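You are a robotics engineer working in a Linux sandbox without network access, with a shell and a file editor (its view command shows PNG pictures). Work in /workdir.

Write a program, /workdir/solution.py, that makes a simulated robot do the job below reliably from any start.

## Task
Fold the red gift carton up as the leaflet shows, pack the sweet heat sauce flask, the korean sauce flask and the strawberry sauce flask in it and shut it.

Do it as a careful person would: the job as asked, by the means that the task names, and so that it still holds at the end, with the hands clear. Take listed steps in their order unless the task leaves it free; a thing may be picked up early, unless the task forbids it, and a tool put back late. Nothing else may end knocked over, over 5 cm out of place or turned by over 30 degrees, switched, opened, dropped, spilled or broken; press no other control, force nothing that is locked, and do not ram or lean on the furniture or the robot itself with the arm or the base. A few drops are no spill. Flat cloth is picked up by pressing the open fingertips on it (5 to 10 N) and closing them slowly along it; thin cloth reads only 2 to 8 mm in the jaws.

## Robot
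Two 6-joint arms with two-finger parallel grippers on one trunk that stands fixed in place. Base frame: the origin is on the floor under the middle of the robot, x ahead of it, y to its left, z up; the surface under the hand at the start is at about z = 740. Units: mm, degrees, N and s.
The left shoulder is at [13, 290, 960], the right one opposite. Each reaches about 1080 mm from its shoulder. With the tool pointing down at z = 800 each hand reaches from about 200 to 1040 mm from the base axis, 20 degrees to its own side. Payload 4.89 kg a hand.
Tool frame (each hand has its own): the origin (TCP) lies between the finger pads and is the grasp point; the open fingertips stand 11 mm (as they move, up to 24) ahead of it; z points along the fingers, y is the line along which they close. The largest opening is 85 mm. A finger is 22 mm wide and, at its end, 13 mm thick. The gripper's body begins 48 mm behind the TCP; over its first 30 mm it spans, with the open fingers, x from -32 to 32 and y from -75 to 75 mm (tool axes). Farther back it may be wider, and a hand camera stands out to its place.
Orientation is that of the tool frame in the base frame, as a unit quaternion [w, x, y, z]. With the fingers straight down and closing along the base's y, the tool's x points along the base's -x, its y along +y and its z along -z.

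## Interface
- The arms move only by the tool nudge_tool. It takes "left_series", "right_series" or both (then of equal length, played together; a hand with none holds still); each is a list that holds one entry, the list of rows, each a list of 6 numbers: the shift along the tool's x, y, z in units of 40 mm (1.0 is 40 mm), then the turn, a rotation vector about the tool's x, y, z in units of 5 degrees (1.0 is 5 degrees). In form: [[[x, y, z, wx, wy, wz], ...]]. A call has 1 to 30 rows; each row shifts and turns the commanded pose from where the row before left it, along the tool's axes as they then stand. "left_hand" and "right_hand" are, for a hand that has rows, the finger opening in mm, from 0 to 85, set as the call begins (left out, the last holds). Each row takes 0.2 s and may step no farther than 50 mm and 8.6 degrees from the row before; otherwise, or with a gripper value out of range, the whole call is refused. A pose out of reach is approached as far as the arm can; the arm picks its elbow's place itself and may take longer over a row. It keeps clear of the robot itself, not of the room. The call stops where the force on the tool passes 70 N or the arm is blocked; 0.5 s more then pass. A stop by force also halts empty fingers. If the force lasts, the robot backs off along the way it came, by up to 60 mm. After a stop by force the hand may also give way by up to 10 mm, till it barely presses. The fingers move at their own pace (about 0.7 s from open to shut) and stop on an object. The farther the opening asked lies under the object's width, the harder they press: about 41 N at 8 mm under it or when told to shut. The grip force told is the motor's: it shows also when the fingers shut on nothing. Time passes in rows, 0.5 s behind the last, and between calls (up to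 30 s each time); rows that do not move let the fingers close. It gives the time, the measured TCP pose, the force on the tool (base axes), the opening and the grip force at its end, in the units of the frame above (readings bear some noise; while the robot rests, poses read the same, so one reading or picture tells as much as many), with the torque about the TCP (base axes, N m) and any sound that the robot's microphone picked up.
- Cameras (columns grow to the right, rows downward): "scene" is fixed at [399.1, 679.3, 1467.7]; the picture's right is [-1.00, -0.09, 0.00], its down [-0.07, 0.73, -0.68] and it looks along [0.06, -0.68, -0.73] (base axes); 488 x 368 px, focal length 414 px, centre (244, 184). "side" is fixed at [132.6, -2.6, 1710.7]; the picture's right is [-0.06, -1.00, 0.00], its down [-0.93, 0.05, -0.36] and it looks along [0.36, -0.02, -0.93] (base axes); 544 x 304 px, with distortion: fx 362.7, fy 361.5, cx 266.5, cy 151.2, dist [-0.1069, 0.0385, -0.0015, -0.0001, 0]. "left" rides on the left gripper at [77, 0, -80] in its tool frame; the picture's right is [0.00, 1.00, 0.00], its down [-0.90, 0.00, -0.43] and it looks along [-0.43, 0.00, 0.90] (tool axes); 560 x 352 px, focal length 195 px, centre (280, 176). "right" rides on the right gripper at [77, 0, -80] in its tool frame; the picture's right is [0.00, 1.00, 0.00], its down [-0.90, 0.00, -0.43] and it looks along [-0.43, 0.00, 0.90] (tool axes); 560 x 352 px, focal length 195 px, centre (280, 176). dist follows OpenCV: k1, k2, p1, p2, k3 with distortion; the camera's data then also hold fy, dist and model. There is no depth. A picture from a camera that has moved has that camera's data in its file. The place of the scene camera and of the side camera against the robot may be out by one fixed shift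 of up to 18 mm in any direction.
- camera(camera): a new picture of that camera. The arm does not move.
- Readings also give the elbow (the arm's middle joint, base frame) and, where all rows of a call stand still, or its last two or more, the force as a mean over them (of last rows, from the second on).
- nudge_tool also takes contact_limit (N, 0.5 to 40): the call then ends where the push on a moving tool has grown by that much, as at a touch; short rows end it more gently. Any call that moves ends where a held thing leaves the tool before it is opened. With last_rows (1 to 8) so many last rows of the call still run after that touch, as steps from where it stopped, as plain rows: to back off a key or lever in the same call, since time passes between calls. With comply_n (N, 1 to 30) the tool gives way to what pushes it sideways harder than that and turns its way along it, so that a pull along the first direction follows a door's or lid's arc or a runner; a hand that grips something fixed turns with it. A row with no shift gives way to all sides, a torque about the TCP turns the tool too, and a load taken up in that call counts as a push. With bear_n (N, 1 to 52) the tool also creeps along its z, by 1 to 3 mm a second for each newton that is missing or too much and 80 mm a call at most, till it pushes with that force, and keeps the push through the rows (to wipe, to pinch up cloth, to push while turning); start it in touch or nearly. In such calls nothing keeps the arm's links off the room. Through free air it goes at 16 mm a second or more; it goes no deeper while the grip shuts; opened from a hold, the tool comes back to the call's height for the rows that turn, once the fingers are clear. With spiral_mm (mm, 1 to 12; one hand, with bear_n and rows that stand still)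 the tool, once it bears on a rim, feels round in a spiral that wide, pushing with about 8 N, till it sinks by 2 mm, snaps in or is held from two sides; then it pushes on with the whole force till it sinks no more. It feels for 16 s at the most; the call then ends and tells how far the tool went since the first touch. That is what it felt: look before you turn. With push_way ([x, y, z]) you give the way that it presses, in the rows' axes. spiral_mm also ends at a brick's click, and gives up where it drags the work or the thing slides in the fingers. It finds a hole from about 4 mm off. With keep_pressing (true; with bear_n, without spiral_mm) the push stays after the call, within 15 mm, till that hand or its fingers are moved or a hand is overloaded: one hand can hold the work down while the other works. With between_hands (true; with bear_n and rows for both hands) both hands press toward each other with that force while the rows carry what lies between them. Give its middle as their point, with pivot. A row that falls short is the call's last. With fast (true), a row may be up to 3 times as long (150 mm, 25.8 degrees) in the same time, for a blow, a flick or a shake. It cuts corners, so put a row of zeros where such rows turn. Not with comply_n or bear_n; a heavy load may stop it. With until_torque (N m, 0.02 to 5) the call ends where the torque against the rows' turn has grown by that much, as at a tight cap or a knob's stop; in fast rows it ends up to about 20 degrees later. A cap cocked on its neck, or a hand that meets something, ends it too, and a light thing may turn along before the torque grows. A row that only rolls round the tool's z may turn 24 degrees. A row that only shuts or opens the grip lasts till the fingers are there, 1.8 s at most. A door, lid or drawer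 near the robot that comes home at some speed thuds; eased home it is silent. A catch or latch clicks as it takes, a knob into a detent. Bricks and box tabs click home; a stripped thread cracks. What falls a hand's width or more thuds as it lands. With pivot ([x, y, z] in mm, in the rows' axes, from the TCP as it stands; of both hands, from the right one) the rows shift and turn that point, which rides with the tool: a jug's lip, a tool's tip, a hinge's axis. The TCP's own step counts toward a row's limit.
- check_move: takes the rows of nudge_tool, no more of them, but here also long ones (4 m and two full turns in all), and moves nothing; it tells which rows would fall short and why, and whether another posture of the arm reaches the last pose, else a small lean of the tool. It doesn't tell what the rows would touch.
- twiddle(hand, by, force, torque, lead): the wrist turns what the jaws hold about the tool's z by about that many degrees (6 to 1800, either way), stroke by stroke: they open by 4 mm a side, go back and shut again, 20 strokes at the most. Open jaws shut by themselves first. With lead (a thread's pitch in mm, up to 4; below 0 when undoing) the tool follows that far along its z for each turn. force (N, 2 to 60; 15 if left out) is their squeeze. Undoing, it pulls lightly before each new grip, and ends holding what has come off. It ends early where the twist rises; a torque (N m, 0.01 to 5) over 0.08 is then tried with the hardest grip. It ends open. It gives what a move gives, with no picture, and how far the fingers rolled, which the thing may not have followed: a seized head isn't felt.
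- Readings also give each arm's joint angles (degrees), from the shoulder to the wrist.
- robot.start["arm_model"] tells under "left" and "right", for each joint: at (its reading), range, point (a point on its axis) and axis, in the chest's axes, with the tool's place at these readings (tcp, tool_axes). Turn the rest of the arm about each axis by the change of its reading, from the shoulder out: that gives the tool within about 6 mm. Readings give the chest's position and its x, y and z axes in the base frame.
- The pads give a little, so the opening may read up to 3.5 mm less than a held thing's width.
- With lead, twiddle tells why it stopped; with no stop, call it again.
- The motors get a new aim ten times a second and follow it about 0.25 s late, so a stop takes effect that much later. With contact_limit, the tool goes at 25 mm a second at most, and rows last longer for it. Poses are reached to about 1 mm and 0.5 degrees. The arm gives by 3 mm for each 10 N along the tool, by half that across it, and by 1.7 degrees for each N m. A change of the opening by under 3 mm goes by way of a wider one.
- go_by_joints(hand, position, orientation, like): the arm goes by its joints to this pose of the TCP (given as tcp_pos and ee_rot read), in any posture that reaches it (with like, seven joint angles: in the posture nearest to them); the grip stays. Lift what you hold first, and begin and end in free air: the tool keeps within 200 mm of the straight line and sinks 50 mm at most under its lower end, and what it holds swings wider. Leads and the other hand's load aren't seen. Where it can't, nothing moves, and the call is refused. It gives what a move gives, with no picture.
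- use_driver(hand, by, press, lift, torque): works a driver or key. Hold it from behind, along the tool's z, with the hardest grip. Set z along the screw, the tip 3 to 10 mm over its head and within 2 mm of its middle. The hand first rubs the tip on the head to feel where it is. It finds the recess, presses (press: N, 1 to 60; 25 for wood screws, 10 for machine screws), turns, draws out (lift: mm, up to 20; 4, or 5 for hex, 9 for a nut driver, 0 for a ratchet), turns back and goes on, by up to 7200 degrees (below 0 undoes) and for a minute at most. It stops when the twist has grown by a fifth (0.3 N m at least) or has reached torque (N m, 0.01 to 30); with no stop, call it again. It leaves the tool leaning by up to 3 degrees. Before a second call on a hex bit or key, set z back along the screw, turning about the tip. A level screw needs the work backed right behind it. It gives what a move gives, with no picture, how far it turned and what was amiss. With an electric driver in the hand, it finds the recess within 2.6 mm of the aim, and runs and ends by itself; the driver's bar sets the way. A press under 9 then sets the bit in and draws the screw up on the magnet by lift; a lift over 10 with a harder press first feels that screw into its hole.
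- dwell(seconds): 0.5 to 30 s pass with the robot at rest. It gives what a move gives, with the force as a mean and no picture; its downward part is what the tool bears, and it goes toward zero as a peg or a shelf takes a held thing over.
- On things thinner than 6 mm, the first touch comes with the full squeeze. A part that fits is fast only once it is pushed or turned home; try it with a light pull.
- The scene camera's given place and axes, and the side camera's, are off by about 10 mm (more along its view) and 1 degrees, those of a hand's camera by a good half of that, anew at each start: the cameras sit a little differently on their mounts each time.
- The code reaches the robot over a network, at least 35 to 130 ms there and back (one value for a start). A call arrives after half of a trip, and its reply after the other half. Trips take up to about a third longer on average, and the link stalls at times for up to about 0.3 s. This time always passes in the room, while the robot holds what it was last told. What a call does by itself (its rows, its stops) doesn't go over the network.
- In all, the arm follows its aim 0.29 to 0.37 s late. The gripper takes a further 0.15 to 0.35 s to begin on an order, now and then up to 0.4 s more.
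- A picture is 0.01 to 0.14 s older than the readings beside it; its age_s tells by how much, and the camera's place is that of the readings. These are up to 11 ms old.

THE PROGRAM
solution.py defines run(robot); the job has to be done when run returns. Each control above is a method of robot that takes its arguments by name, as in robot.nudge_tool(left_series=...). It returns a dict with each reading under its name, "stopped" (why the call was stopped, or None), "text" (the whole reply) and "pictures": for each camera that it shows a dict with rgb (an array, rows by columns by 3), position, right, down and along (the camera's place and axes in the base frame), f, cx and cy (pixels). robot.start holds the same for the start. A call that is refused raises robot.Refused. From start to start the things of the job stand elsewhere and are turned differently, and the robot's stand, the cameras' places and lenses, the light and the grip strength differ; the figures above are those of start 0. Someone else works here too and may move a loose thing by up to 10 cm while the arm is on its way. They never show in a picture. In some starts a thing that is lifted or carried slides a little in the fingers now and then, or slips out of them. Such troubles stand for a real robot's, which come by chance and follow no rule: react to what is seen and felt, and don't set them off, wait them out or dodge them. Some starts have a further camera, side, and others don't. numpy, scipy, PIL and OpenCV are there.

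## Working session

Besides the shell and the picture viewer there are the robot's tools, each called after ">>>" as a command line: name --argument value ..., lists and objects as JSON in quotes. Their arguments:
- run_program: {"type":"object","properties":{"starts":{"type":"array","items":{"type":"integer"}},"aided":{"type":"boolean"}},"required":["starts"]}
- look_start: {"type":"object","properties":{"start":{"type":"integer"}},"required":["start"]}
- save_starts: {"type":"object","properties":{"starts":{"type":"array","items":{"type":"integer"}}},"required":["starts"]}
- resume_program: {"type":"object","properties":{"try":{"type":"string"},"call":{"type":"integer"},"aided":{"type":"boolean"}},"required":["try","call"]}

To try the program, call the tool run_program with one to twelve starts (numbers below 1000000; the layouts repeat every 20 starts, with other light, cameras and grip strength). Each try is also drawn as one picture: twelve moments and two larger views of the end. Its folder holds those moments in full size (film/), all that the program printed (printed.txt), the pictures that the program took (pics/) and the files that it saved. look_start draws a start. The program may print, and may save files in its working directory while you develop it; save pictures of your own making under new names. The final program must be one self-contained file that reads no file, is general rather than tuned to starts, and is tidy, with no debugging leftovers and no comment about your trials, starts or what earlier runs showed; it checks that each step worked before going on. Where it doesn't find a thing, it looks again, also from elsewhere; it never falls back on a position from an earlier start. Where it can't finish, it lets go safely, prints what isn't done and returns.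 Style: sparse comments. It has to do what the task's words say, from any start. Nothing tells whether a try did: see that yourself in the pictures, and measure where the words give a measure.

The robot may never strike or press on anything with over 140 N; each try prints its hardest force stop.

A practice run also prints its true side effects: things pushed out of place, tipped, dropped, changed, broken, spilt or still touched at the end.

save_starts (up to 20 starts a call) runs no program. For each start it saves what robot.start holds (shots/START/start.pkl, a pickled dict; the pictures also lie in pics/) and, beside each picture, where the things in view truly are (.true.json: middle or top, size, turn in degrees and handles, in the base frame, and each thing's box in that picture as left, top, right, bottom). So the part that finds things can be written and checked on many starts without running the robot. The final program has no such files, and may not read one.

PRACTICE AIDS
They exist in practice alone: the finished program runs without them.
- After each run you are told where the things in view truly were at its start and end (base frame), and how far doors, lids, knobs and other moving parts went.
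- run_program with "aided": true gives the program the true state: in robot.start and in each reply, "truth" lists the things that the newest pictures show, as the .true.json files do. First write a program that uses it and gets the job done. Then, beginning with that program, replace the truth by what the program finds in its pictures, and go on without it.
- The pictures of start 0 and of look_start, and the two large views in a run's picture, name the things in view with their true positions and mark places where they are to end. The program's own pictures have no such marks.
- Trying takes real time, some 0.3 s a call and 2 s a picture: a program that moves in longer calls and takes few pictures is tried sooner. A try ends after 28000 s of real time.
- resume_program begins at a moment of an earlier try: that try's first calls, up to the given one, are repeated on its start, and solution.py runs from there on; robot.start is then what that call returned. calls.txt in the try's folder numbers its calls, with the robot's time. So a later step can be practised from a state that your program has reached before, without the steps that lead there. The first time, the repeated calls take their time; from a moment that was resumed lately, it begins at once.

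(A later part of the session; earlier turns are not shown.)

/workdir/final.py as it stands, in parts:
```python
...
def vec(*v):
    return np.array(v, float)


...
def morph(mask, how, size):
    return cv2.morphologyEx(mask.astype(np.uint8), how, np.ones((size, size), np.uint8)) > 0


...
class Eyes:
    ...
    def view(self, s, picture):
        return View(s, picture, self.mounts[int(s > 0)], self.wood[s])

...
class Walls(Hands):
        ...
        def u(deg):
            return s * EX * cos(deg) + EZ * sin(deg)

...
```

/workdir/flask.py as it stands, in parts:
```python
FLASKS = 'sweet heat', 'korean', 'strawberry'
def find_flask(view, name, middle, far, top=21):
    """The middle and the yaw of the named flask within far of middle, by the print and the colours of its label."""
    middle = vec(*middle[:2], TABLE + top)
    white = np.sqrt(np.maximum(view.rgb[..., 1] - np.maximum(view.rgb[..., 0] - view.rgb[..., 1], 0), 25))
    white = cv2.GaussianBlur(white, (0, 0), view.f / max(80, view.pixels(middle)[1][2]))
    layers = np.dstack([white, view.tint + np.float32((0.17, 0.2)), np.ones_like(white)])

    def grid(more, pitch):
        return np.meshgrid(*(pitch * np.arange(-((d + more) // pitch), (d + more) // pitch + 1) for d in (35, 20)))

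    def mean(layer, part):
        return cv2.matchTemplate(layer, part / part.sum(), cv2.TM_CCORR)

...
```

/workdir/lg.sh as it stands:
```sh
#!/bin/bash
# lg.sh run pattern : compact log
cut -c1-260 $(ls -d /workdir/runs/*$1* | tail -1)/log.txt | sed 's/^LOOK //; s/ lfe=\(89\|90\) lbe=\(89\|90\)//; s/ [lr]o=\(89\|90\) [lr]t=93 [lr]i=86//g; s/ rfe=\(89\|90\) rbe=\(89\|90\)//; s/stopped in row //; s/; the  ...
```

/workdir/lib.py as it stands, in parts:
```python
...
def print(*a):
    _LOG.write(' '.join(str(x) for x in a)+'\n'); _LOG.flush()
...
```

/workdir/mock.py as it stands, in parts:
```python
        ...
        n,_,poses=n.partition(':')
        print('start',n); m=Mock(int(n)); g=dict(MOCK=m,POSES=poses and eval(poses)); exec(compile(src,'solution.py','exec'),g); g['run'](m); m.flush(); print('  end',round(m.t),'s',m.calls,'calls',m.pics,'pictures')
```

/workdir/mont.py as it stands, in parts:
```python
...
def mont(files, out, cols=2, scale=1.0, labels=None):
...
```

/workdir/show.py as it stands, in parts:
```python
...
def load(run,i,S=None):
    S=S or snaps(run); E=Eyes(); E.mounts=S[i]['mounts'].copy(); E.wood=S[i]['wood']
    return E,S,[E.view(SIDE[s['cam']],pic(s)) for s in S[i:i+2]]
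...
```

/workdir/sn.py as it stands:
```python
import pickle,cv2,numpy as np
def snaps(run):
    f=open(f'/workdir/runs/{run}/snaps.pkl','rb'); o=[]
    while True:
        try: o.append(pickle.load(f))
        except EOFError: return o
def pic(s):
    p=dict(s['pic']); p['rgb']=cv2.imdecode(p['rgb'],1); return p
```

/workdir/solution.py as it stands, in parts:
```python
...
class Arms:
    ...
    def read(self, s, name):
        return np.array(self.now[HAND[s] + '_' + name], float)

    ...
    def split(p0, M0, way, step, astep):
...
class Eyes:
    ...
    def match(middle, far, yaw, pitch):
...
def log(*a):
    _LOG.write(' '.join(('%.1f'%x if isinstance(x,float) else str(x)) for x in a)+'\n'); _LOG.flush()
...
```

```bash
cd /workdir; for r in 050_start314 050_start315 050_start318 050_start324 050_start332 050_start305 049_start309 049_start310; do echo == $r; ./lg.sh $r | awk '/^flap:/{f=1} f' | grep -v "travel\|approach\|lift" | cut -c1-150 | tail -n +6; done
```

```text
== 050_start314
 hold_rim:1221 hold_down r [86.7 -16. 71.2] F [5. -6.9 22.1] g 0.2 other [-2. -0.1 22.2]
 hold_rim:1221 hold_down r [86.7 -16. 71.2] F [6.1 -7.6 24.3] g 0.2 other [-1.9 -0.1 22.4]
 hold_rim:1225 shift r [87.4 -15.8 71.3] F [0.8 -5.7 23.8] g 0.2 other [-1.7 -0.2 22.7]
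shut:1259 p111 t737 0.90 [536.7 238.5 -88.2] moved 2 err [0.5 0.7] -1.2 | fr=83 ba=85 li=4 fl=57 lw=87(95) rw=93 ro=90 rt=93(89) ri=86(90)
 shut:1260 go l [-10.8 -28. 87. ] F [1.3 2.4 4.1] g 56.8 other [0.4 -4. 23.3]
 shut:1263 go l [-11. -25.5 75.6] F [1.6 0.9 6.4] g 57.4 other [0.7 -3. 23.1]
 shut:1264 go l [-11.6 -28.5 101.2] F [-0.3 -0.7 0.3] g 56.5 other [0.7 -2.9 23.5]
inspect:1272 p113 t760 0.85 [536. 238.4 -87.7] moved 2 err [0.6 -0. ] -0.7 | fr=84 ba=89 li=90 fl=88 lw=89 lo=89 lt=93(88) li=86(91) rw=89(93) ro=90 r
== 050_start315
 hold_rim:1221 hold_down r [87.6 -14.2 70.5] F [6.3 -2.6 19.7] g 0.0 other [-1.4 -1.4 23.1]
 hold_rim:1221 hold_down r [87.5 -14.2 70.5] F [7.7 -3.9 25.5] g 0.0 other [-1.5 -0.9 22.8]
 hold_rim:1225 shift r [87.5 -14.1 70.5] F [4.9 -2.3 23.9] g 0.0 other [-1.8 -1.1 23. ]
 hold_rim:1225 shift r [87.6 -14. 70.5] F [1.3 -2.8 23.5] g 0.0 other [-1.5 -0.9 22.8]
shut:1259 p104 t710 0.93 [535.9 235.4 -86.1] moved 1 err [0.7 0.9] -0.1 | fr=84 ba=85 li=5 fl=58 lw=94 rw=93
 shut:1260 go l [-10.5 -27.6 87.4] F [0.7 -1.2 4.5] g 56.0 other [1.3 -2.7 23.4]
 shut:1263 go l [-10.4 -25.7 75.5] F [-1.5 0.6 5.7] g 57.3 other [1.4 -2. 23.3]
 shut:1264 go l [-9.9 -27.2 100.7] F [-0.2 -0.5 -0.4] g 56.0 other [1.4 -2.6 23.7]
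inspect:1272 p106 t732 0.88 [535.6 235. -85.7] moved 2 err [1.1 0.5] 0.3 | fr=85 ba=91 li=89 fl=88 lw=89 rw=89(94)
== 050_start318
 hold_rim:1221 hold_down r [86.7 -14.9 71.1] F [5.6 -4.9 20.2] g 0.0 other [-1.3 -0.3 22.9]
 hold_rim:1221 hold_down r [86.6 -14.8 71.1] F [6.6 -6.7 26.1] g 0.0 other [-1.6 0. 22.9]
 hold_rim:1225 shift r [86.6 -14.8 71. ] F [4.1 -4.8 26.3] g 0.0 other [-1.5 -0.2 22.7]
 hold_rim:1225 shift r [86.8 -14.7 71.1] F [0.2 -4.5 24.1] g 0.0 other [-1.2 -0. 22.8]
shut:1259 p103 t683 0.92 [530.5 235.4 -86.6] moved 1 err [-0.3 0.5] 0.4 | fr=87 ba=84 li=7 fl=56 lw=93 rw=93
 shut:1260 go l [-10.5 -28.5 86.5] F [-0.3 0.8 2.5] g 56.0 other [0.5 -4. 24.4]
 shut:1263 go l [-10.3 -26.4 75.3] F [-0.8 1.4 7. ] g 57.2 other [0.6 -2.8 24.1]
 shut:1264 go l [-10. -28. 100.8] F [-0. -0.6 -0.8] g 56.1 other [0.6 -2.7 23.5]
inspect:1272 p105 t704 0.88 [530.1 234.8 -86.2] moved 2 err [0.2 0.1] 0.8 | fr=85 ba=89 li=91 fl=88 lw=89(90) rw=89(94)
== 050_start324
 hold_rim:1221 hold_down r [87.8 -16. 70.7] F [5.5 -3.4 18.1] g 0.0 other [-0.8 -0.4 22.8]
 hold_rim:1221 hold_down r [87.7 -16. 70.6] F [9.1 -5.3 24.6] g 0.0 other [-1. 0. 22.5]
 hold_rim:1225 shift r [87.7 -15.9 70.4] F [1.8 -4.7 25.9] g 0.0 other [-0.6 0.2 22.5]
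shut:1259 p107 t721 0.89 [535.3 234.6 -85.9] moved 1 err [-0.5 1.3] 1.1 | fr=85 ba=85 li=5 fl=53 lw=94 rw=91
 STOP 11 (left hand): the held thing left the tool
 shut:1260 go r [88.2 -15. 70.2] F [8.4 -5.6 18.6] g 0.0
 shut:1260 go r [88.2 -15. 70.2] F [6.7 -4.3 23.3] g 0.0
 shut:1260 go r [88.2 -14.7 70.2] F [10. -7.5 27.3] g 0.0
 shut:1260 go l [-10.2 -27.6 87.2] F [-1.1 1.6 2.3] g 56.6 other [10. -6.4 28.1]
 shut:1263 go l [-10.3 -25.5 75.1] F [-1.4 0.6 5.9] g 57.8 other [7.7 -5.4 26.3]
 shut:1264 go l [-9.4 -27. 100.2] F [0.1 -0. -0.4] g 56.2 other [7.3 -5.3 25.6]
inspect:1272 p109 t749 0.94 [536.2 235. -85.8] moved 1 err [0. 1.2] 0.2 | fr=85 ba=86 li=93 fl=88 lw=89(95) rw=89(94)
== 050_start332
 hold_rim:1221 hold_down r [87.5 -16.5 70.8] F [4.2 -6.5 20.2] g 0.0 other [-1.1 0. 22.3]
 hold_rim:1221 hold_down r [87.3 -16.3 70.7] F [6.7 -6.7 24.6] g 0.0 other [-1.2 -0. 22.1]
 hold_rim:1225 shift r [87.5 -16.2 70.8] F [1.6 -5.2 23.6] g 0.0 other [-0.8 0.1 22.7]
shut:1259 p111 t686 0.94 [532.4 232.3 -86.7] moved 1 err [0.7 0.3] -0.7 | fr=85 ba=85 li=5 fl=59 lw=91(95) rw=93
 shut:1260 go l [-10.8 -28.3 87.9] F [-0.8 1.2 2.5] g 55.7 other [1.6 -3.7 23. ]
 shut:1263 go l [-10.8 -26.8 75.2] F [-0.4 0.9 6.7] g 56.8 other [1.4 -3.4 23.5]
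 shut:1264 go l [-10.6 -29.1 100.7] F [0.4 0.2 0.7] g 55.7 other [0.7 -3.1 23.3]
inspect:1272 p113 t708 0.87 [532.1 232.8 -86.4] moved 1 err [0.2 0.1] -0.4 | fr=85 ba=90 li=90 fl=88 lw=89(95) rw=89
== 050_start305
 hold_rim:1221 hold_down r [87.2 -16.1 71. ] F [6.9 -4.9 21.2] g 0.0 other [-1.9 -1.5 22.7]
 hold_rim:1221 hold_down r [87.3 -16.2 70.9] F [7.3 -5.7 23.8] g 0.0 other [-1.7 -1. 22.9]
 hold_rim:1221 hold_down r [87.2 -16.1 70.8] F [7.9 -6.6 27.6] g 0.0 other [-1.9 -1.2 22.7]
 hold_rim:1225 shift r [87.1 -16. 70.8] F [5.1 -5.7 27.1] g 0.0 other [-1.7 -1.1 22.5]
 hold_rim:1225 shift r [87.6 -15.8 70.9] F [0.5 -6.7 27.7] g 0.0 other [-1.7 -0.7 22.6]
shut:1259 p111 t699 0.90 [528.9 238.8 -89. ] moved 3 err [-0.8 0.9] -1.0 | fr=85 ba=85 li=4 fl=55 lw=89(94) rw=95
 shut:1260 go l [-10.2 -27.3 87.4] F [-0.8 1.9 3.1] g 56.5 other [-0.1 -3.8 26.5]
 shut:1263 go l [-10.3 -25.2 75.2] F [-0.8 1.3 7.1] g 58.8 other [0.5 -3.1 27.2]
 shut:1264 go l [-9.9 -27. 100.2] F [-0.6 0.6 -0.1] g 55.9 other [0.7 -3.5 27.5]
inspect:1272 p113 t721 0.83 [527.6 237. -88.7] moved 3 err [1. -0.4] -0.7 | fr=84 ba=89 li=90 fl=88 lw=89 lo=89 lt=93(89) li=86(90) rw=89(96)
== 049_start309
 hold_rim:1211 hold_down r [88.2 -17. 70.4] F [4.5 -4.8 19.4] g 0.0 other [-0.7 -0.1 24.9]
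 hold_rim:1211 hold_down r [88. -16.9 70.4] F [6.6 -6.3 25.5] g 0.0 other [-0.7 -0. 24.5]
 hold_rim:1215 shift r [88.1 -16.8 70.4] F [3. -6.8 25.7] g 0.0 other [-0.9 0.3 24.5]
shut:1249 p103 t701 0.90 [532.6 235.4 -87.8] moved 2 err [-0.4 0.6] -0.8 | fr=85 ba=85 li=5 fl=56 lw=90 rw=93
 STOP 7 (left hand): the held thing left the tool
 shut:1250 go r [88.6 -16.8 70.6] F [5.7 -5.2 16.9] g 0.0
 shut:1250 go r [88.4 -16.7 70.5] F [7.9 -5.2 22.7] g 0.0
 shut:1250 go r [88.4 -16.6 70.5] F [8.4 -5.1 24.6] g 0.0
 STOP 12 (left hand): the held thing left the tool
 shut:1250 go r [87.8 -16.4 70.6] F [4.9 -4.7 16.1] g 0.0
 shut:1250 go r [87.5 -16.2 70.5] F [8.3 -7.4 22.4] g 0.0
 shut:1250 go r [87.4 -16.1 70.4] F [10.1 -6.7 26.2] g 0.0
 shut:1250 go l [-10.2 -28.9 87.2] F [-1.1 1.4 2.3] g 55.8 other [9.5 -6.1 25.3]
 shut:1253 go l [-10.6 -26.6 75.4] F [-0.3 1.2 6.6] g 56.9 other [8.3 -5.2 25.8]
 shut:1254 go l [-10.4 -29.5 100.8] F [-0.5 -0.6 -0.9] g 55.6 other [7. -4.4 26.3]
inspect:1262 p105 t734 0.88 [533.4 235.2 -87.3] moved 2 err [0.8 -0.7] -0.3 | fr=86 ba=89 li=90 fl=88 lw=89(93) rw=89(93)
== 049_start310
 hold_rim:1211 hold_down r [88.1 -16.9 69.9] F [7.2 -5.6 23.8] g 0.1 other [-1.5 1.9 25.5]
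 hold_rim:1215 shift r [88.1 -16.9 70. ] F [4.5 -6. 22.8] g 0.1 other [-1.3 1.6 25.1]
 hold_rim:1215 shift r [88.2 -16.7 70. ] F [0.6 -4.2 23.5] g 0.1 other [-1.2 1.7 25.5]
shut:1249 p107 t678 0.91 [530.4 240.7 -90.2] moved 3 err [-0.7 1.4] -1.2 | fr=85 ba=84 li=6 fl=54 lw=91 rw=93
 shut:1250 go l [-9.6 -29.3 86.8] F [-2.1 -0.1 2.9] g 56.1 other [0.5 -2.3 23.7]
 shut:1253 go l [-9.3 -27.3 75.3] F [-0.9 0.9 7. ] g 57.9 other [0.7 -1.7 23.4]
 shut:1254 go l [-9. -27.9 99.9] F [0.7 0.5 1.4] g 55.4 other [0.6 -2.5 23.8]
inspect:1262 p109 t700 0.84 [528.5 238.3 -89.2] moved 5 err [1.7 -0.6] -0.2 | fr=85 ba=89 li=90 fl=88 lw=89(93) rw=89
```

View /workdir/runs/050_start316/film.png

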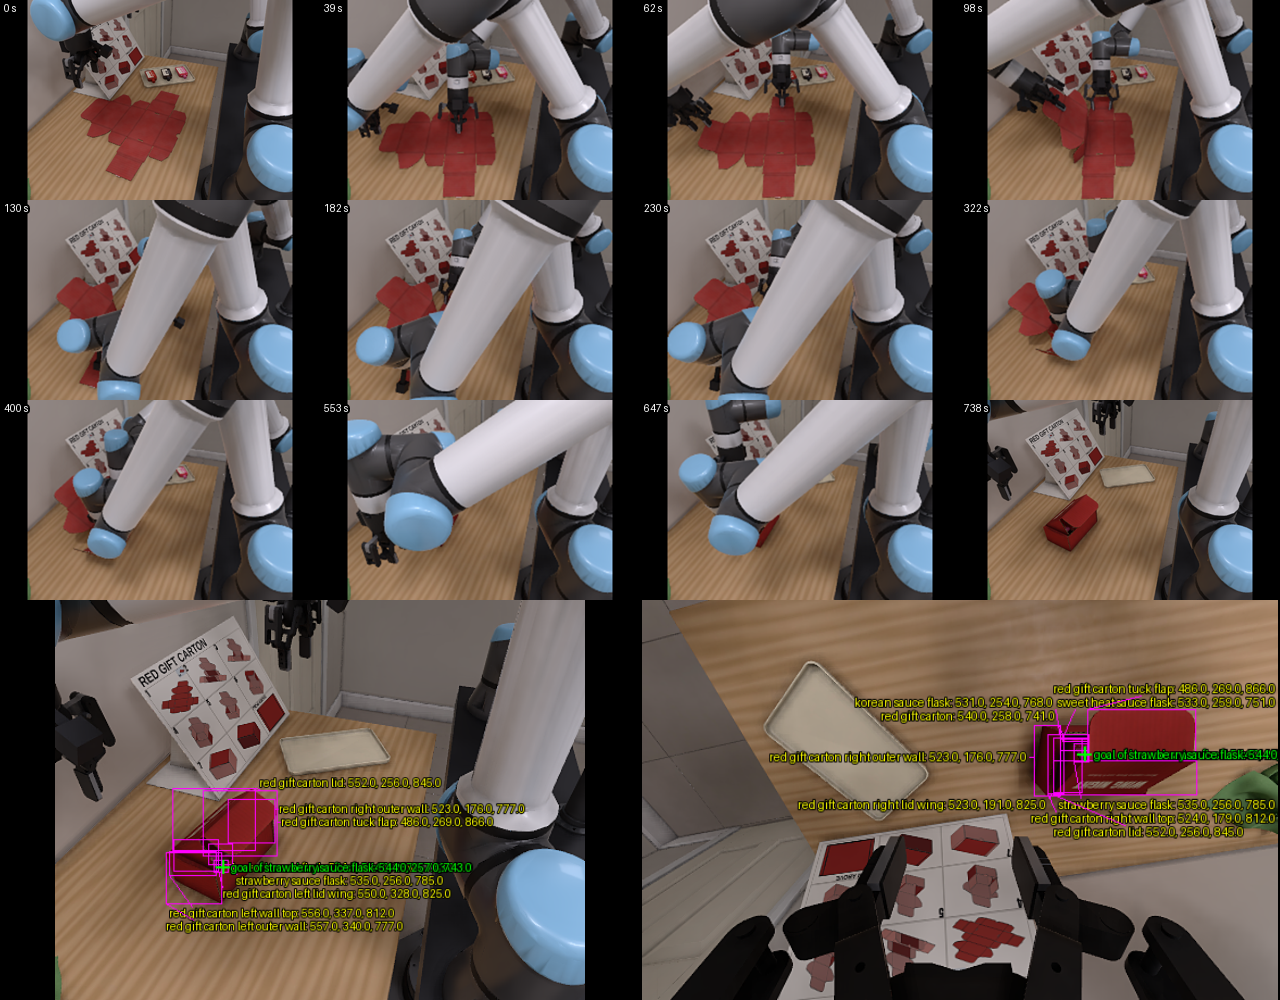

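```bash
cd /workdir; python3 - <<'E'
import glob,re,collections
C=collections.Counter(); N=0
for f in glob.glob('runs/04[89]*/log.txt')+glob.glob('runs/050*/log.txt'):
    L=open(f).read().split('\n'); N+=1
    src=open(f.replace('log.txt','solution.py')).read().split('\n')
    for i,l in enumerate(L):
        if 'STOP' in l:
            kind=re.sub(r'.*hand\): ','',l)[:30]
            for m in L[i+1:]:
                g=re.match(r'\s+(\w+):(\d+)',m)
                if g: C[(g.group(1),src[int(g.group(2))-1].strip()[:130],kind)]+=1; break
print(N)
for k,v in C.most_common(): print(v,k)
E
grep -h -m3 "left the tool" runs/050_start316/log.txt; cat ft.py | head -40; cat show.py
```

```text
16
37 ('tuck', 'self.go(s, [self.astride(s)], step=6)', 'the held thing left the tool; ')
21 ('tuck', 'self.go(s, [(out * (87 - gap / 2) + EZ * 34, M)], gap, still=1)', 'the held thing left the tool; ')
9 ('bear', 'self.go(s, [], gap, still=6, bear_n=force, keep_pressing=True, push_way=-EZ)', 'the held thing left the tool; ')
9 ('shut', 'self.go(L, way[1:], step=8, astep=4, contact_limit=16)', 'the held thing left the tool; ')
3 ('ear', 'self.go(s, [at(t) for t in steps(154, 86, 7)] + [at(86, out=20), at(86, out=42)], 10)', 'the held thing left the tool; ')
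2 ('tuck', 'self.go(s, [(out * (87 - gap / 2) + EZ * 34, M)], gap, still=1)', 'the force on the tool passed i')
2 ('stow', 'self.play({R: self.route(R, place + EZ * 100, M, 50, 120)}, still=3, step=40)', 'the held thing left the tool; ')
2 ('lift', 'self.go(s, [(self.tip(s) + EZ * rise, self.axes(s))], self.gap[s] and self.gap[s] + 5, loaded=True)', 'the held thing left the tool; ')
1 ('tuck', 'self.go(s, [(out * 62 + EZ * 36, M)], step=6)', 'the held thing left the tool; ')
1 ('front_wall', 'self.go(R, [(p - EY * 20 + EZ * 30, A), (p - EY * 20, A)] + [at(t) for t in steps(first, 126, 8)])', 'the force on the tool passed i')
1 ('front_wall', 'self.go(R, [on_edge(t) for t in (133, 138, 143, 148, 153)], step=8)', 'the held thing left the tool; ')
1 ('ear', 'self.go(s, [at(t) for t in steps(first, 154, 7)])', 'the held thing left the tool; ')
1 ('stow', 'self.play({R: way}, still=1, step=44)', 'the held thing left the tool; ')
   STOP stopped in row 1 (right hand): the held thing left the tool; the commanded pose is now the measured one
   STOP stopped in row 6 (right hand): the held thing left the tool; the commanded pose is now the measured one
   STOP stopped in row 4 (left hand): the held thing left the tool; the commanded pose is now the measured one
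from show import *
from multiprocessing import Pool
cv2.setNumThreads(1)
src=open('flask.py').read(); src=re.sub(r"return best\[:2\] if .* else None","return best",src)
g=dict(globals()); exec(src,g); f=g['find_flask']
def one(run):
    out=[]; S=snaps(run)
    for i,s in enumerate(S):
        tag=s['tag'].split(':')[0]
        if tag not in('seek','pick','packed') or (run<'046' and i<len(S)-1): continue
        E,_,V=load(run,i,S); v=V[0]; T={t['name']:t for t in s['truth'] or []}
        for n in FLASKS:
            t=T.get(n+' sauce flask'); mid=vec(*s['now']['right_tcp_pos']); far=dict(seek=260,pick=110,packed=40)[tag]
            if tag=='packed': mid=s['q']
            top=t['centre'][2]-731 if t and tag=='packed' else 21
            p,y,sc,*x=f(v,n,mid,far,top)
            e=(np.hypot(*(p[:2]-t['centre'][:2])),(y-t['yaw']+180)%360-180) if t else (99,99)
            out.append((e[0]<8 and abs(e[1])<8,float(sc),run,i,tag,n,p[:2],e,x))
    return out
if __name__=='__main__':
    O=sum(Pool(2).map(one,[r[5:] for a in sys.argv[1:] for r in sorted(glob.glob('runs/'+a+'*'))],1),[])
    np.set_printoptions(precision=2)
    for ok in(1,0):
        A=sorted([o for o in O if o[0]==ok],key=lambda o:o[1]*(1 if ok else -1)); print(ok,len(A),np.percentile([o[1] for o in A],[10,50,90]))
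        for o in A[:12]: print('  %.2f'%o[1],o[2][-3:],*o[3:6],np.round(o[7]),np.array(o[8]))
    print('err',np.percentile([np.abs(o[7]) for o in O if o[0] and o[4]=='pick'],[50,90,100],axis=0))
from vt import *
def load(run,i,S=None):
    S=S or snaps(run); E=Eyes(); E.mounts=S[i]['mounts'].copy(); E.wood=S[i]['wood']
    return E,S,[E.view(SIDE[s['cam']],pic(s)) for s in S[i:i+2]]
if __name__=='__main__':
    ims=[];lab=[]
    for a in sys.argv[1:]:
        run,_,I=a.partition(':'); run=glob.glob('runs/*'+run.replace('_','_start'))[-1][5:]; S=snaps(run)
        for i in I.split(','):
            i=int(i); E,S,V=load(run,i,S); j=min(i+2-(S[i]['cam']=='right'),len(S)-1)
            ims.append(draw(E,V[0],S[i]['q'],k=1.5)); lab.append('%s %d %s'%(run,i,S[i]['tag']))
    mont(ims,'v/a.png',2,1,lab)
```

```bash
cd /workdir; cat vt.py | head -40; python3 - <<'E'
from show import *
S=snaps('050_start319')
I=[i for i,s in enumerate(S) if s['tag'].split(':')[0] in('seek','pick')]
print(I)
ims=[cv2.resize(pic(S[i])['rgb'],None,fx=1.5,fy=1.5,interpolation=cv2.INTER_CUBIC) for i in I[:4]]
mont(ims,'v/a.png',2,1,[S[i]['tag'] for i in I[:4]])
print(S[I[0]]['wood'])
E
```

```text
exec(open('/workdir/final.py').read())
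import time,sys,pickle,json,glob
from sn import *; from mont import mont
np.set_printoptions(precision=1,suppress=True,linewidth=220)
SIDE={'left':L,'right':R}
NAMES={'front':'front wall','back':'back wall','lid':'lid','flap':'tuck flap'}
for h in SIDE:
    for a,b in {'front ear':'front ear','back ear':'back ear','wing':'lid wing','outer':'outer wall','top':'wall top','inner':'inner wall'}.items(): NAMES[h+' '+a]=h+' '+b
def true_q(E,S,i):
    q=np.zeros(19)
    for s in S[:i+1]:
        for t in s['truth'] or []:
            if t['name']=='red gift carton': q[:3]=*t['centre'][:2],t['yaw']
    for a,b in NAMES.items(): q[E.shape.index[a]]=S[i]['known'].get(b) or 0
    return q
def draw(E,v,q,span=1.5,k=2):
    im=cv2.resize(v.picture['rgb'][:,:,::-1],None,fx=k,fy=k,interpolation=cv2.INTER_CUBIC); im=np.clip(im*1.3,0,255).astype(np.uint8)
    P,uv,c,cover=E.outline(v,*E.shape.fold(q))
    for p,z in zip(uv,c[:,2]):
        if z>12 and abs(p).max()<2000: cv2.circle(im,tuple(int(x) for x in (p*k-.5)*8),8,(255,255,0),-1,cv2.LINE_AA,3)
    return im
def calib(run,S=None):
    S=S or snaps(run); E=Eyes()
    sv=[E.view(SIDE[s['cam']],pic(s)) for s in S if s['tag']=='survey']
    t=time.time(); q=np.zeros(19); q[:2]=500,200
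    q=E.search(sv,q,280,range(-180,180,6),14); t1=time.time()-t
    q=E.fit(sv,q,np.r_[20,20,6,np.full(16,.01)],True)[0]
    E.learn_wood(sv,q); i=[i for i,s in enumerate(S) if s['tag']=='survey'][0]
    print(run,'survey',q[:3],true_q(E,S,i)[:3],'%.1fs'%t1,E.mounts.ravel(),E.wood[L]*100,E.wood[R]*100)
    I=[i for i,s in enumerate(S) if s['tag']=='travel first'][:6]
    V=[E.view(SIDE[S[i]['cam']],pic(S[i])) for i in I]; tq=true_q(E,S,I[0]); t=time.time()
    q,sd,share,score=E.fit(V,tq+np.r_[3,-3,1,np.zeros(16)],np.r_[20,20,6,np.full(16,.01)],True)
    print('   calib',q[:3],tq[:3],sd[:3]*10,E.mounts.ravel(),'%.2f %d %.1fs'%(share,score,time.time()-t),[round(float(np.median(abs(E.edges(v,q,1.5)[0]))),2) for v in V])
    return E,S,V,q
if __name__=='__main__':
    for run in sys.argv[1:]: E,S,V,q=calib(run)
    mont([draw(E,v,q) for v in V[:4]],'v/a.png',2,1)
[74, 75, 76, 77, 78, 79, 80, 81, 82, 83, 84, 85, 86, 87, 88, 89]
{-1: array([0.2, 0.2]), 1: array([0.2, 0.3])}
```

View /workdir/v/a.png

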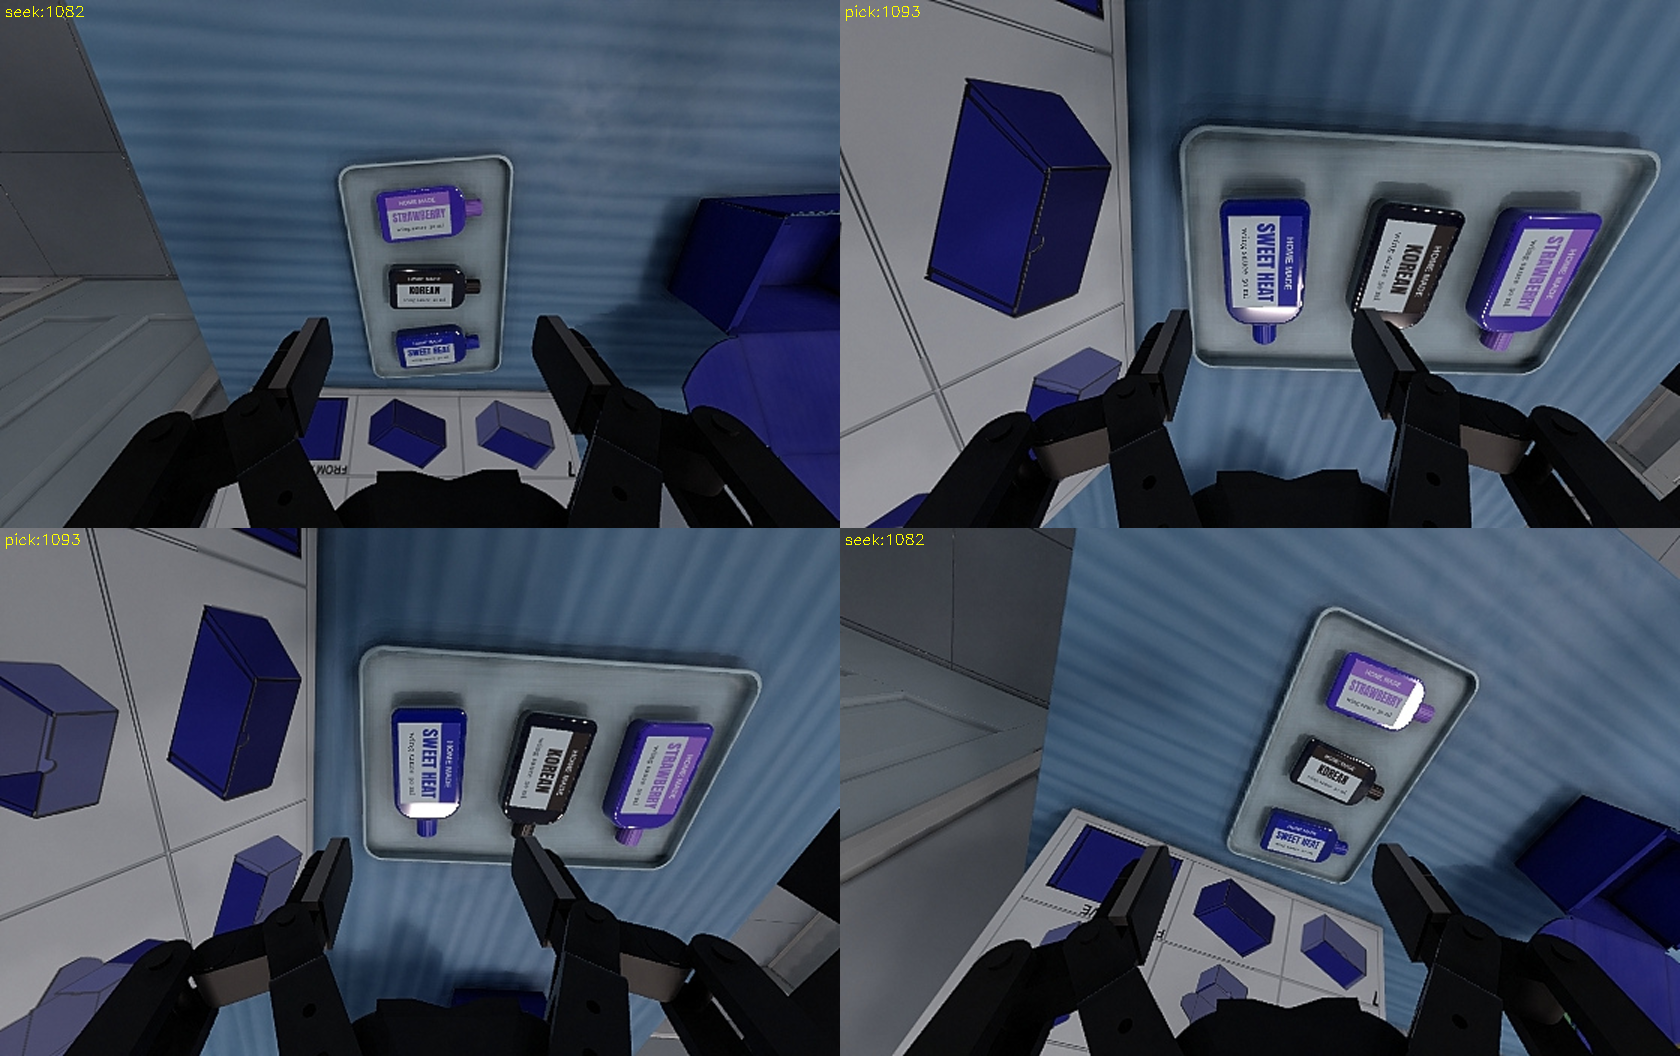

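```bash
cd /workdir; cat > ft.py <<'E'
from show import *
from multiprocessing import Pool
cv2.setNumThreads(1)
src=open(os.environ.get('F','flask.py')).read() if (os:=__import__('os')) else 0
src=re.sub(r"return \(label \+ (.*), yaw\) if score .* else None",r"return label + \1, yaw, score",src)
g=dict(globals()); exec(src,g); f=g['find_flask']
def one(run):
    out=[]; S=snaps(run)
    for i,s in enumerate(S):
        tag=s['tag'].split(':')[0]
        if tag not in('seek','pick','packed'): continue
        E,_,V=load(run,i,S); v=V[0]; T={t['name']:t for t in s['truth'] or []}
        for n in FLASKS:
            t=T.get(n+' sauce flask'); mid=vec(*s['now']['right_tcp_pos']); far=dict(seek=260,pick=110,packed=40)[tag]
            if tag=='seek' and (i+len(n))%2: continue
            if tag=='packed': mid=s['q']
            top=t['centre'][2]-731 if t and tag=='packed' else 21
            p,y,sc=f(v,n,mid,far,top)
            e=(np.hypot(*(p[:2]-t['centre'][:2])),(y-t['yaw']+180)%360-180) if t else (99,99)
            d=np.hypot(*(mid[:2]-t['centre'][:2])) if t else 999
            due=d<dict(seek=230,pick=30,packed=30)[tag] and (tag!='packed' or t['centre'][2]==max(u['centre'][2] for k,u in T.items() if 'sauce' in k and np.hypot(*(mid[:2]-u['centre'][:2]))<40))
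            out.append((e[0]<8 and abs(e[1])<8,float(sc),run,i,tag,n,p[:2],e,due))
    return out
if __name__=='__main__':
    O=sum(Pool(2).map(one,[r[5:] for a in sys.argv[1:] for r in sorted(glob.glob('runs/'+a+'*'))],1),[])
    np.set_printoptions(precision=2)
    A=sorted([o for o in O if o[8]],key=lambda o:o[1]*o[0]); print('due',len(A),np.percentile([o[1] for o in A],[5,10,50,90]))
    for o in A[:14]: print('  %.2f'%o[1],o[0],o[2][-3:],*o[3:6],np.round(o[7]))
    A=sorted([o for o in O if not o[0]],key=lambda o:-o[1]); print('wrong',len(A))
    for o in A[:8]: print('  %.2f'%o[1],o[2][-3:],*o[3:6],np.round(o[7]))
    print('err',np.percentile([np.abs(o[7]) for o in O if o[0] and o[4]=='pick' and o[8]],[50,90,100],axis=0))
E
time python3 ft.py 048 049 050; python3 - <<'E'
from show import *
for run in sorted(glob.glob('runs/050*')+glob.glob('runs/049*')):
    S=snaps(run[5:]); I=[i for i,s in enumerate(S) if s['tag'].startswith('pick')]
    if I:
        im=pic(S[I[0]])['rgb'][100:230,230:330].min(2); print(run,np.percentile(im,[50,80,90,95,99,100]))
E
```

```text
due 166 [0.68 0.81 0.94 0.97]
  0.62 False 315 74 seek strawberry [68. -4.]
  0.61 False 315 84 seek strawberry [69. -7.]
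  0.68 False 319 75 pick sweet heat [141.  30.]
  0.67 False 319 76 pick sweet heat [143.  30.]
  0.67 False 319 78 pick sweet heat [141.  29.]
  0.67 False 319 79 pick sweet heat [142.  30.]
  0.68 False 319 82 pick sweet heat [143.  29.]
  0.68 False 319 84 pick sweet heat [141.  30.]
  0.68 False 319 85 pick sweet heat [143.  30.]
  0.67 False 319 88 pick sweet heat [141.  30.]
  0.67 False 319 89 pick sweet heat [143.  30.]
  0.70 True 319 81 pick sweet heat [1. 0.]
  0.71 True 302 81 packed sweet heat [ 1. -1.]
  0.78 True 302 76 packed sweet heat [1. 0.]
wrong 217
  0.94 304 84 pick korean [9. 4.]
  0.81 309 80 pick strawberry [ 8. -5.]
  0.77 324 87 packed strawberry [570. 109.]
  0.76 304 84 pick sweet heat [531.  87.]
  0.76 324 87 packed sweet heat [19.  3.]
  0.76 332 91 packed strawberry [623. 106.]
  0.75 319 86 seek korean [225.  -4.]
  0.75 314 91 packed strawberry [371.  44.]
err [[1.94 0.5 ]
 [2.84 1.  ]
 [4.61 2.  ]]
runs/049_start304 [103. 121. 141. 163. 182. 254.]
runs/049_start309 [ 96.  126.  145.1 170.  177.  254. ]
runs/049_start310 [106. 130. 139. 187. 207. 255.]
runs/049_start312 [103. 122. 129. 156. 169. 175.]
runs/050_start305 [104. 117. 125. 142. 165. 203.]
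runs/050_start314 [ 96. 115. 141. 162. 167. 238.]
runs/050_start315 [ 79. 101. 113. 131. 143. 214.]
runs/050_start316 [101.  124.  144.1 159.  170.  243. ]
runs/050_start318 [ 98. 117. 141. 153. 162. 252.]
runs/050_start319 [102. 128. 155. 165. 222. 255.]
runs/050_start324 [100. 121. 131. 156. 167. 175.]
runs/050_start332 [ 90. 111. 125. 148. 156. 189.]
real	0m50.052s
user	1m33.749s
sys	0m1.690s
```

```bash
cd /workdir; for v in "205 5 7" "215 7 7"; do set -- $v; python3 - <<E
s=open('flask.py').read()
s=s.replace("""    white = cv2.GaussianBlur(white""","""    white[morph(view.rgb.min(2) > $1, cv2.MORPH_DILATE, $2)] = $3  # glare lies on the glossy flask, not on its label
    white = cv2.GaussianBlur(white""")
open('/tmp/f2.py','w').write(s)
E
F=/tmp/f2.py python3 ft.py 048 049 050; done
```

```text
due 166 [0.86 0.88 0.94 0.97]
  0.62 False 315 74 seek strawberry [68. -4.]
  0.61 False 315 84 seek strawberry [69. -7.]
  0.76 True 310 92 packed strawberry [2. 0.]
  0.80 True 319 80 seek sweet heat [3. 2.]
  0.83 True 302 81 packed sweet heat [1. 0.]
  0.83 True 305 96 packed strawberry [2. 0.]
  0.85 True 319 84 pick sweet heat [ 2. -1.]
  0.86 True 306 90 seek strawberry [3. 0.]
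  0.86 True 319 81 pick sweet heat [2. 0.]
  0.86 True 306 80 seek strawberry [4. 2.]
  0.87 True 302 76 packed sweet heat [1. 0.]
  0.87 True 308 82 pick korean [ 1. -2.]
  0.87 True 319 88 pick sweet heat [2. 0.]
  0.87 True 308 87 pick strawberry [ 2. -1.]
wrong 208
  0.94 304 84 pick korean [9. 4.]
  0.79 332 91 packed strawberry [616.  76.]
  0.77 324 87 packed strawberry [570. 109.]
  0.77 309 83 packed sweet heat [  44. -180.]
  0.77 310 87 packed strawberry [551.  28.]
  0.76 304 84 pick sweet heat [531.  87.]
  0.76 332 91 packed sweet heat [9. 1.]
  0.76 310 87 packed sweet heat [ 40. 176.]
err [[1.91 0.5 ]
 [2.58 1.  ]
 [4.61 2.  ]]
due 166 [0.86 0.88 0.94 0.97]
  0.62 False 315 74 seek strawberry [68. -4.]
  0.61 False 315 84 seek strawberry [69. -7.]
  0.80 True 319 80 seek sweet heat [3. 2.]
  0.82 True 302 81 packed sweet heat [2. 0.]
  0.84 True 319 84 pick sweet heat [ 2. -1.]
  0.85 True 302 76 packed sweet heat [1. 0.]
  0.86 True 306 90 seek strawberry [3. 0.]
  0.86 True 306 80 seek strawberry [4. 2.]
  0.86 True 319 81 pick sweet heat [2. 0.]
  0.87 True 303 76 packed sweet heat [2. 3.]
  0.87 True 319 85 pick sweet heat [2. 0.]
  0.87 True 319 76 pick sweet heat [ 2. -2.]
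  0.87 True 319 88 pick sweet heat [2. 0.]
  0.87 True 319 79 pick sweet heat [2. 0.]
wrong 206
  0.94 304 84 pick korean [9. 4.]
  0.80 332 91 packed strawberry [616.  76.]
  0.78 332 91 packed sweet heat [ 36. 171.]
  0.78 310 87 packed strawberry [551.  28.]
  0.77 310 87 packed sweet heat [ 40. 178.]
  0.77 324 87 packed strawberry [570. 109.]
  0.77 309 83 packed sweet heat [ 42. 172.]
  0.76 315 83 packed strawberry [517.  83.]
err [[1.94 0.5 ]
 [2.58 1.  ]
 [4.61 2.  ]]
```

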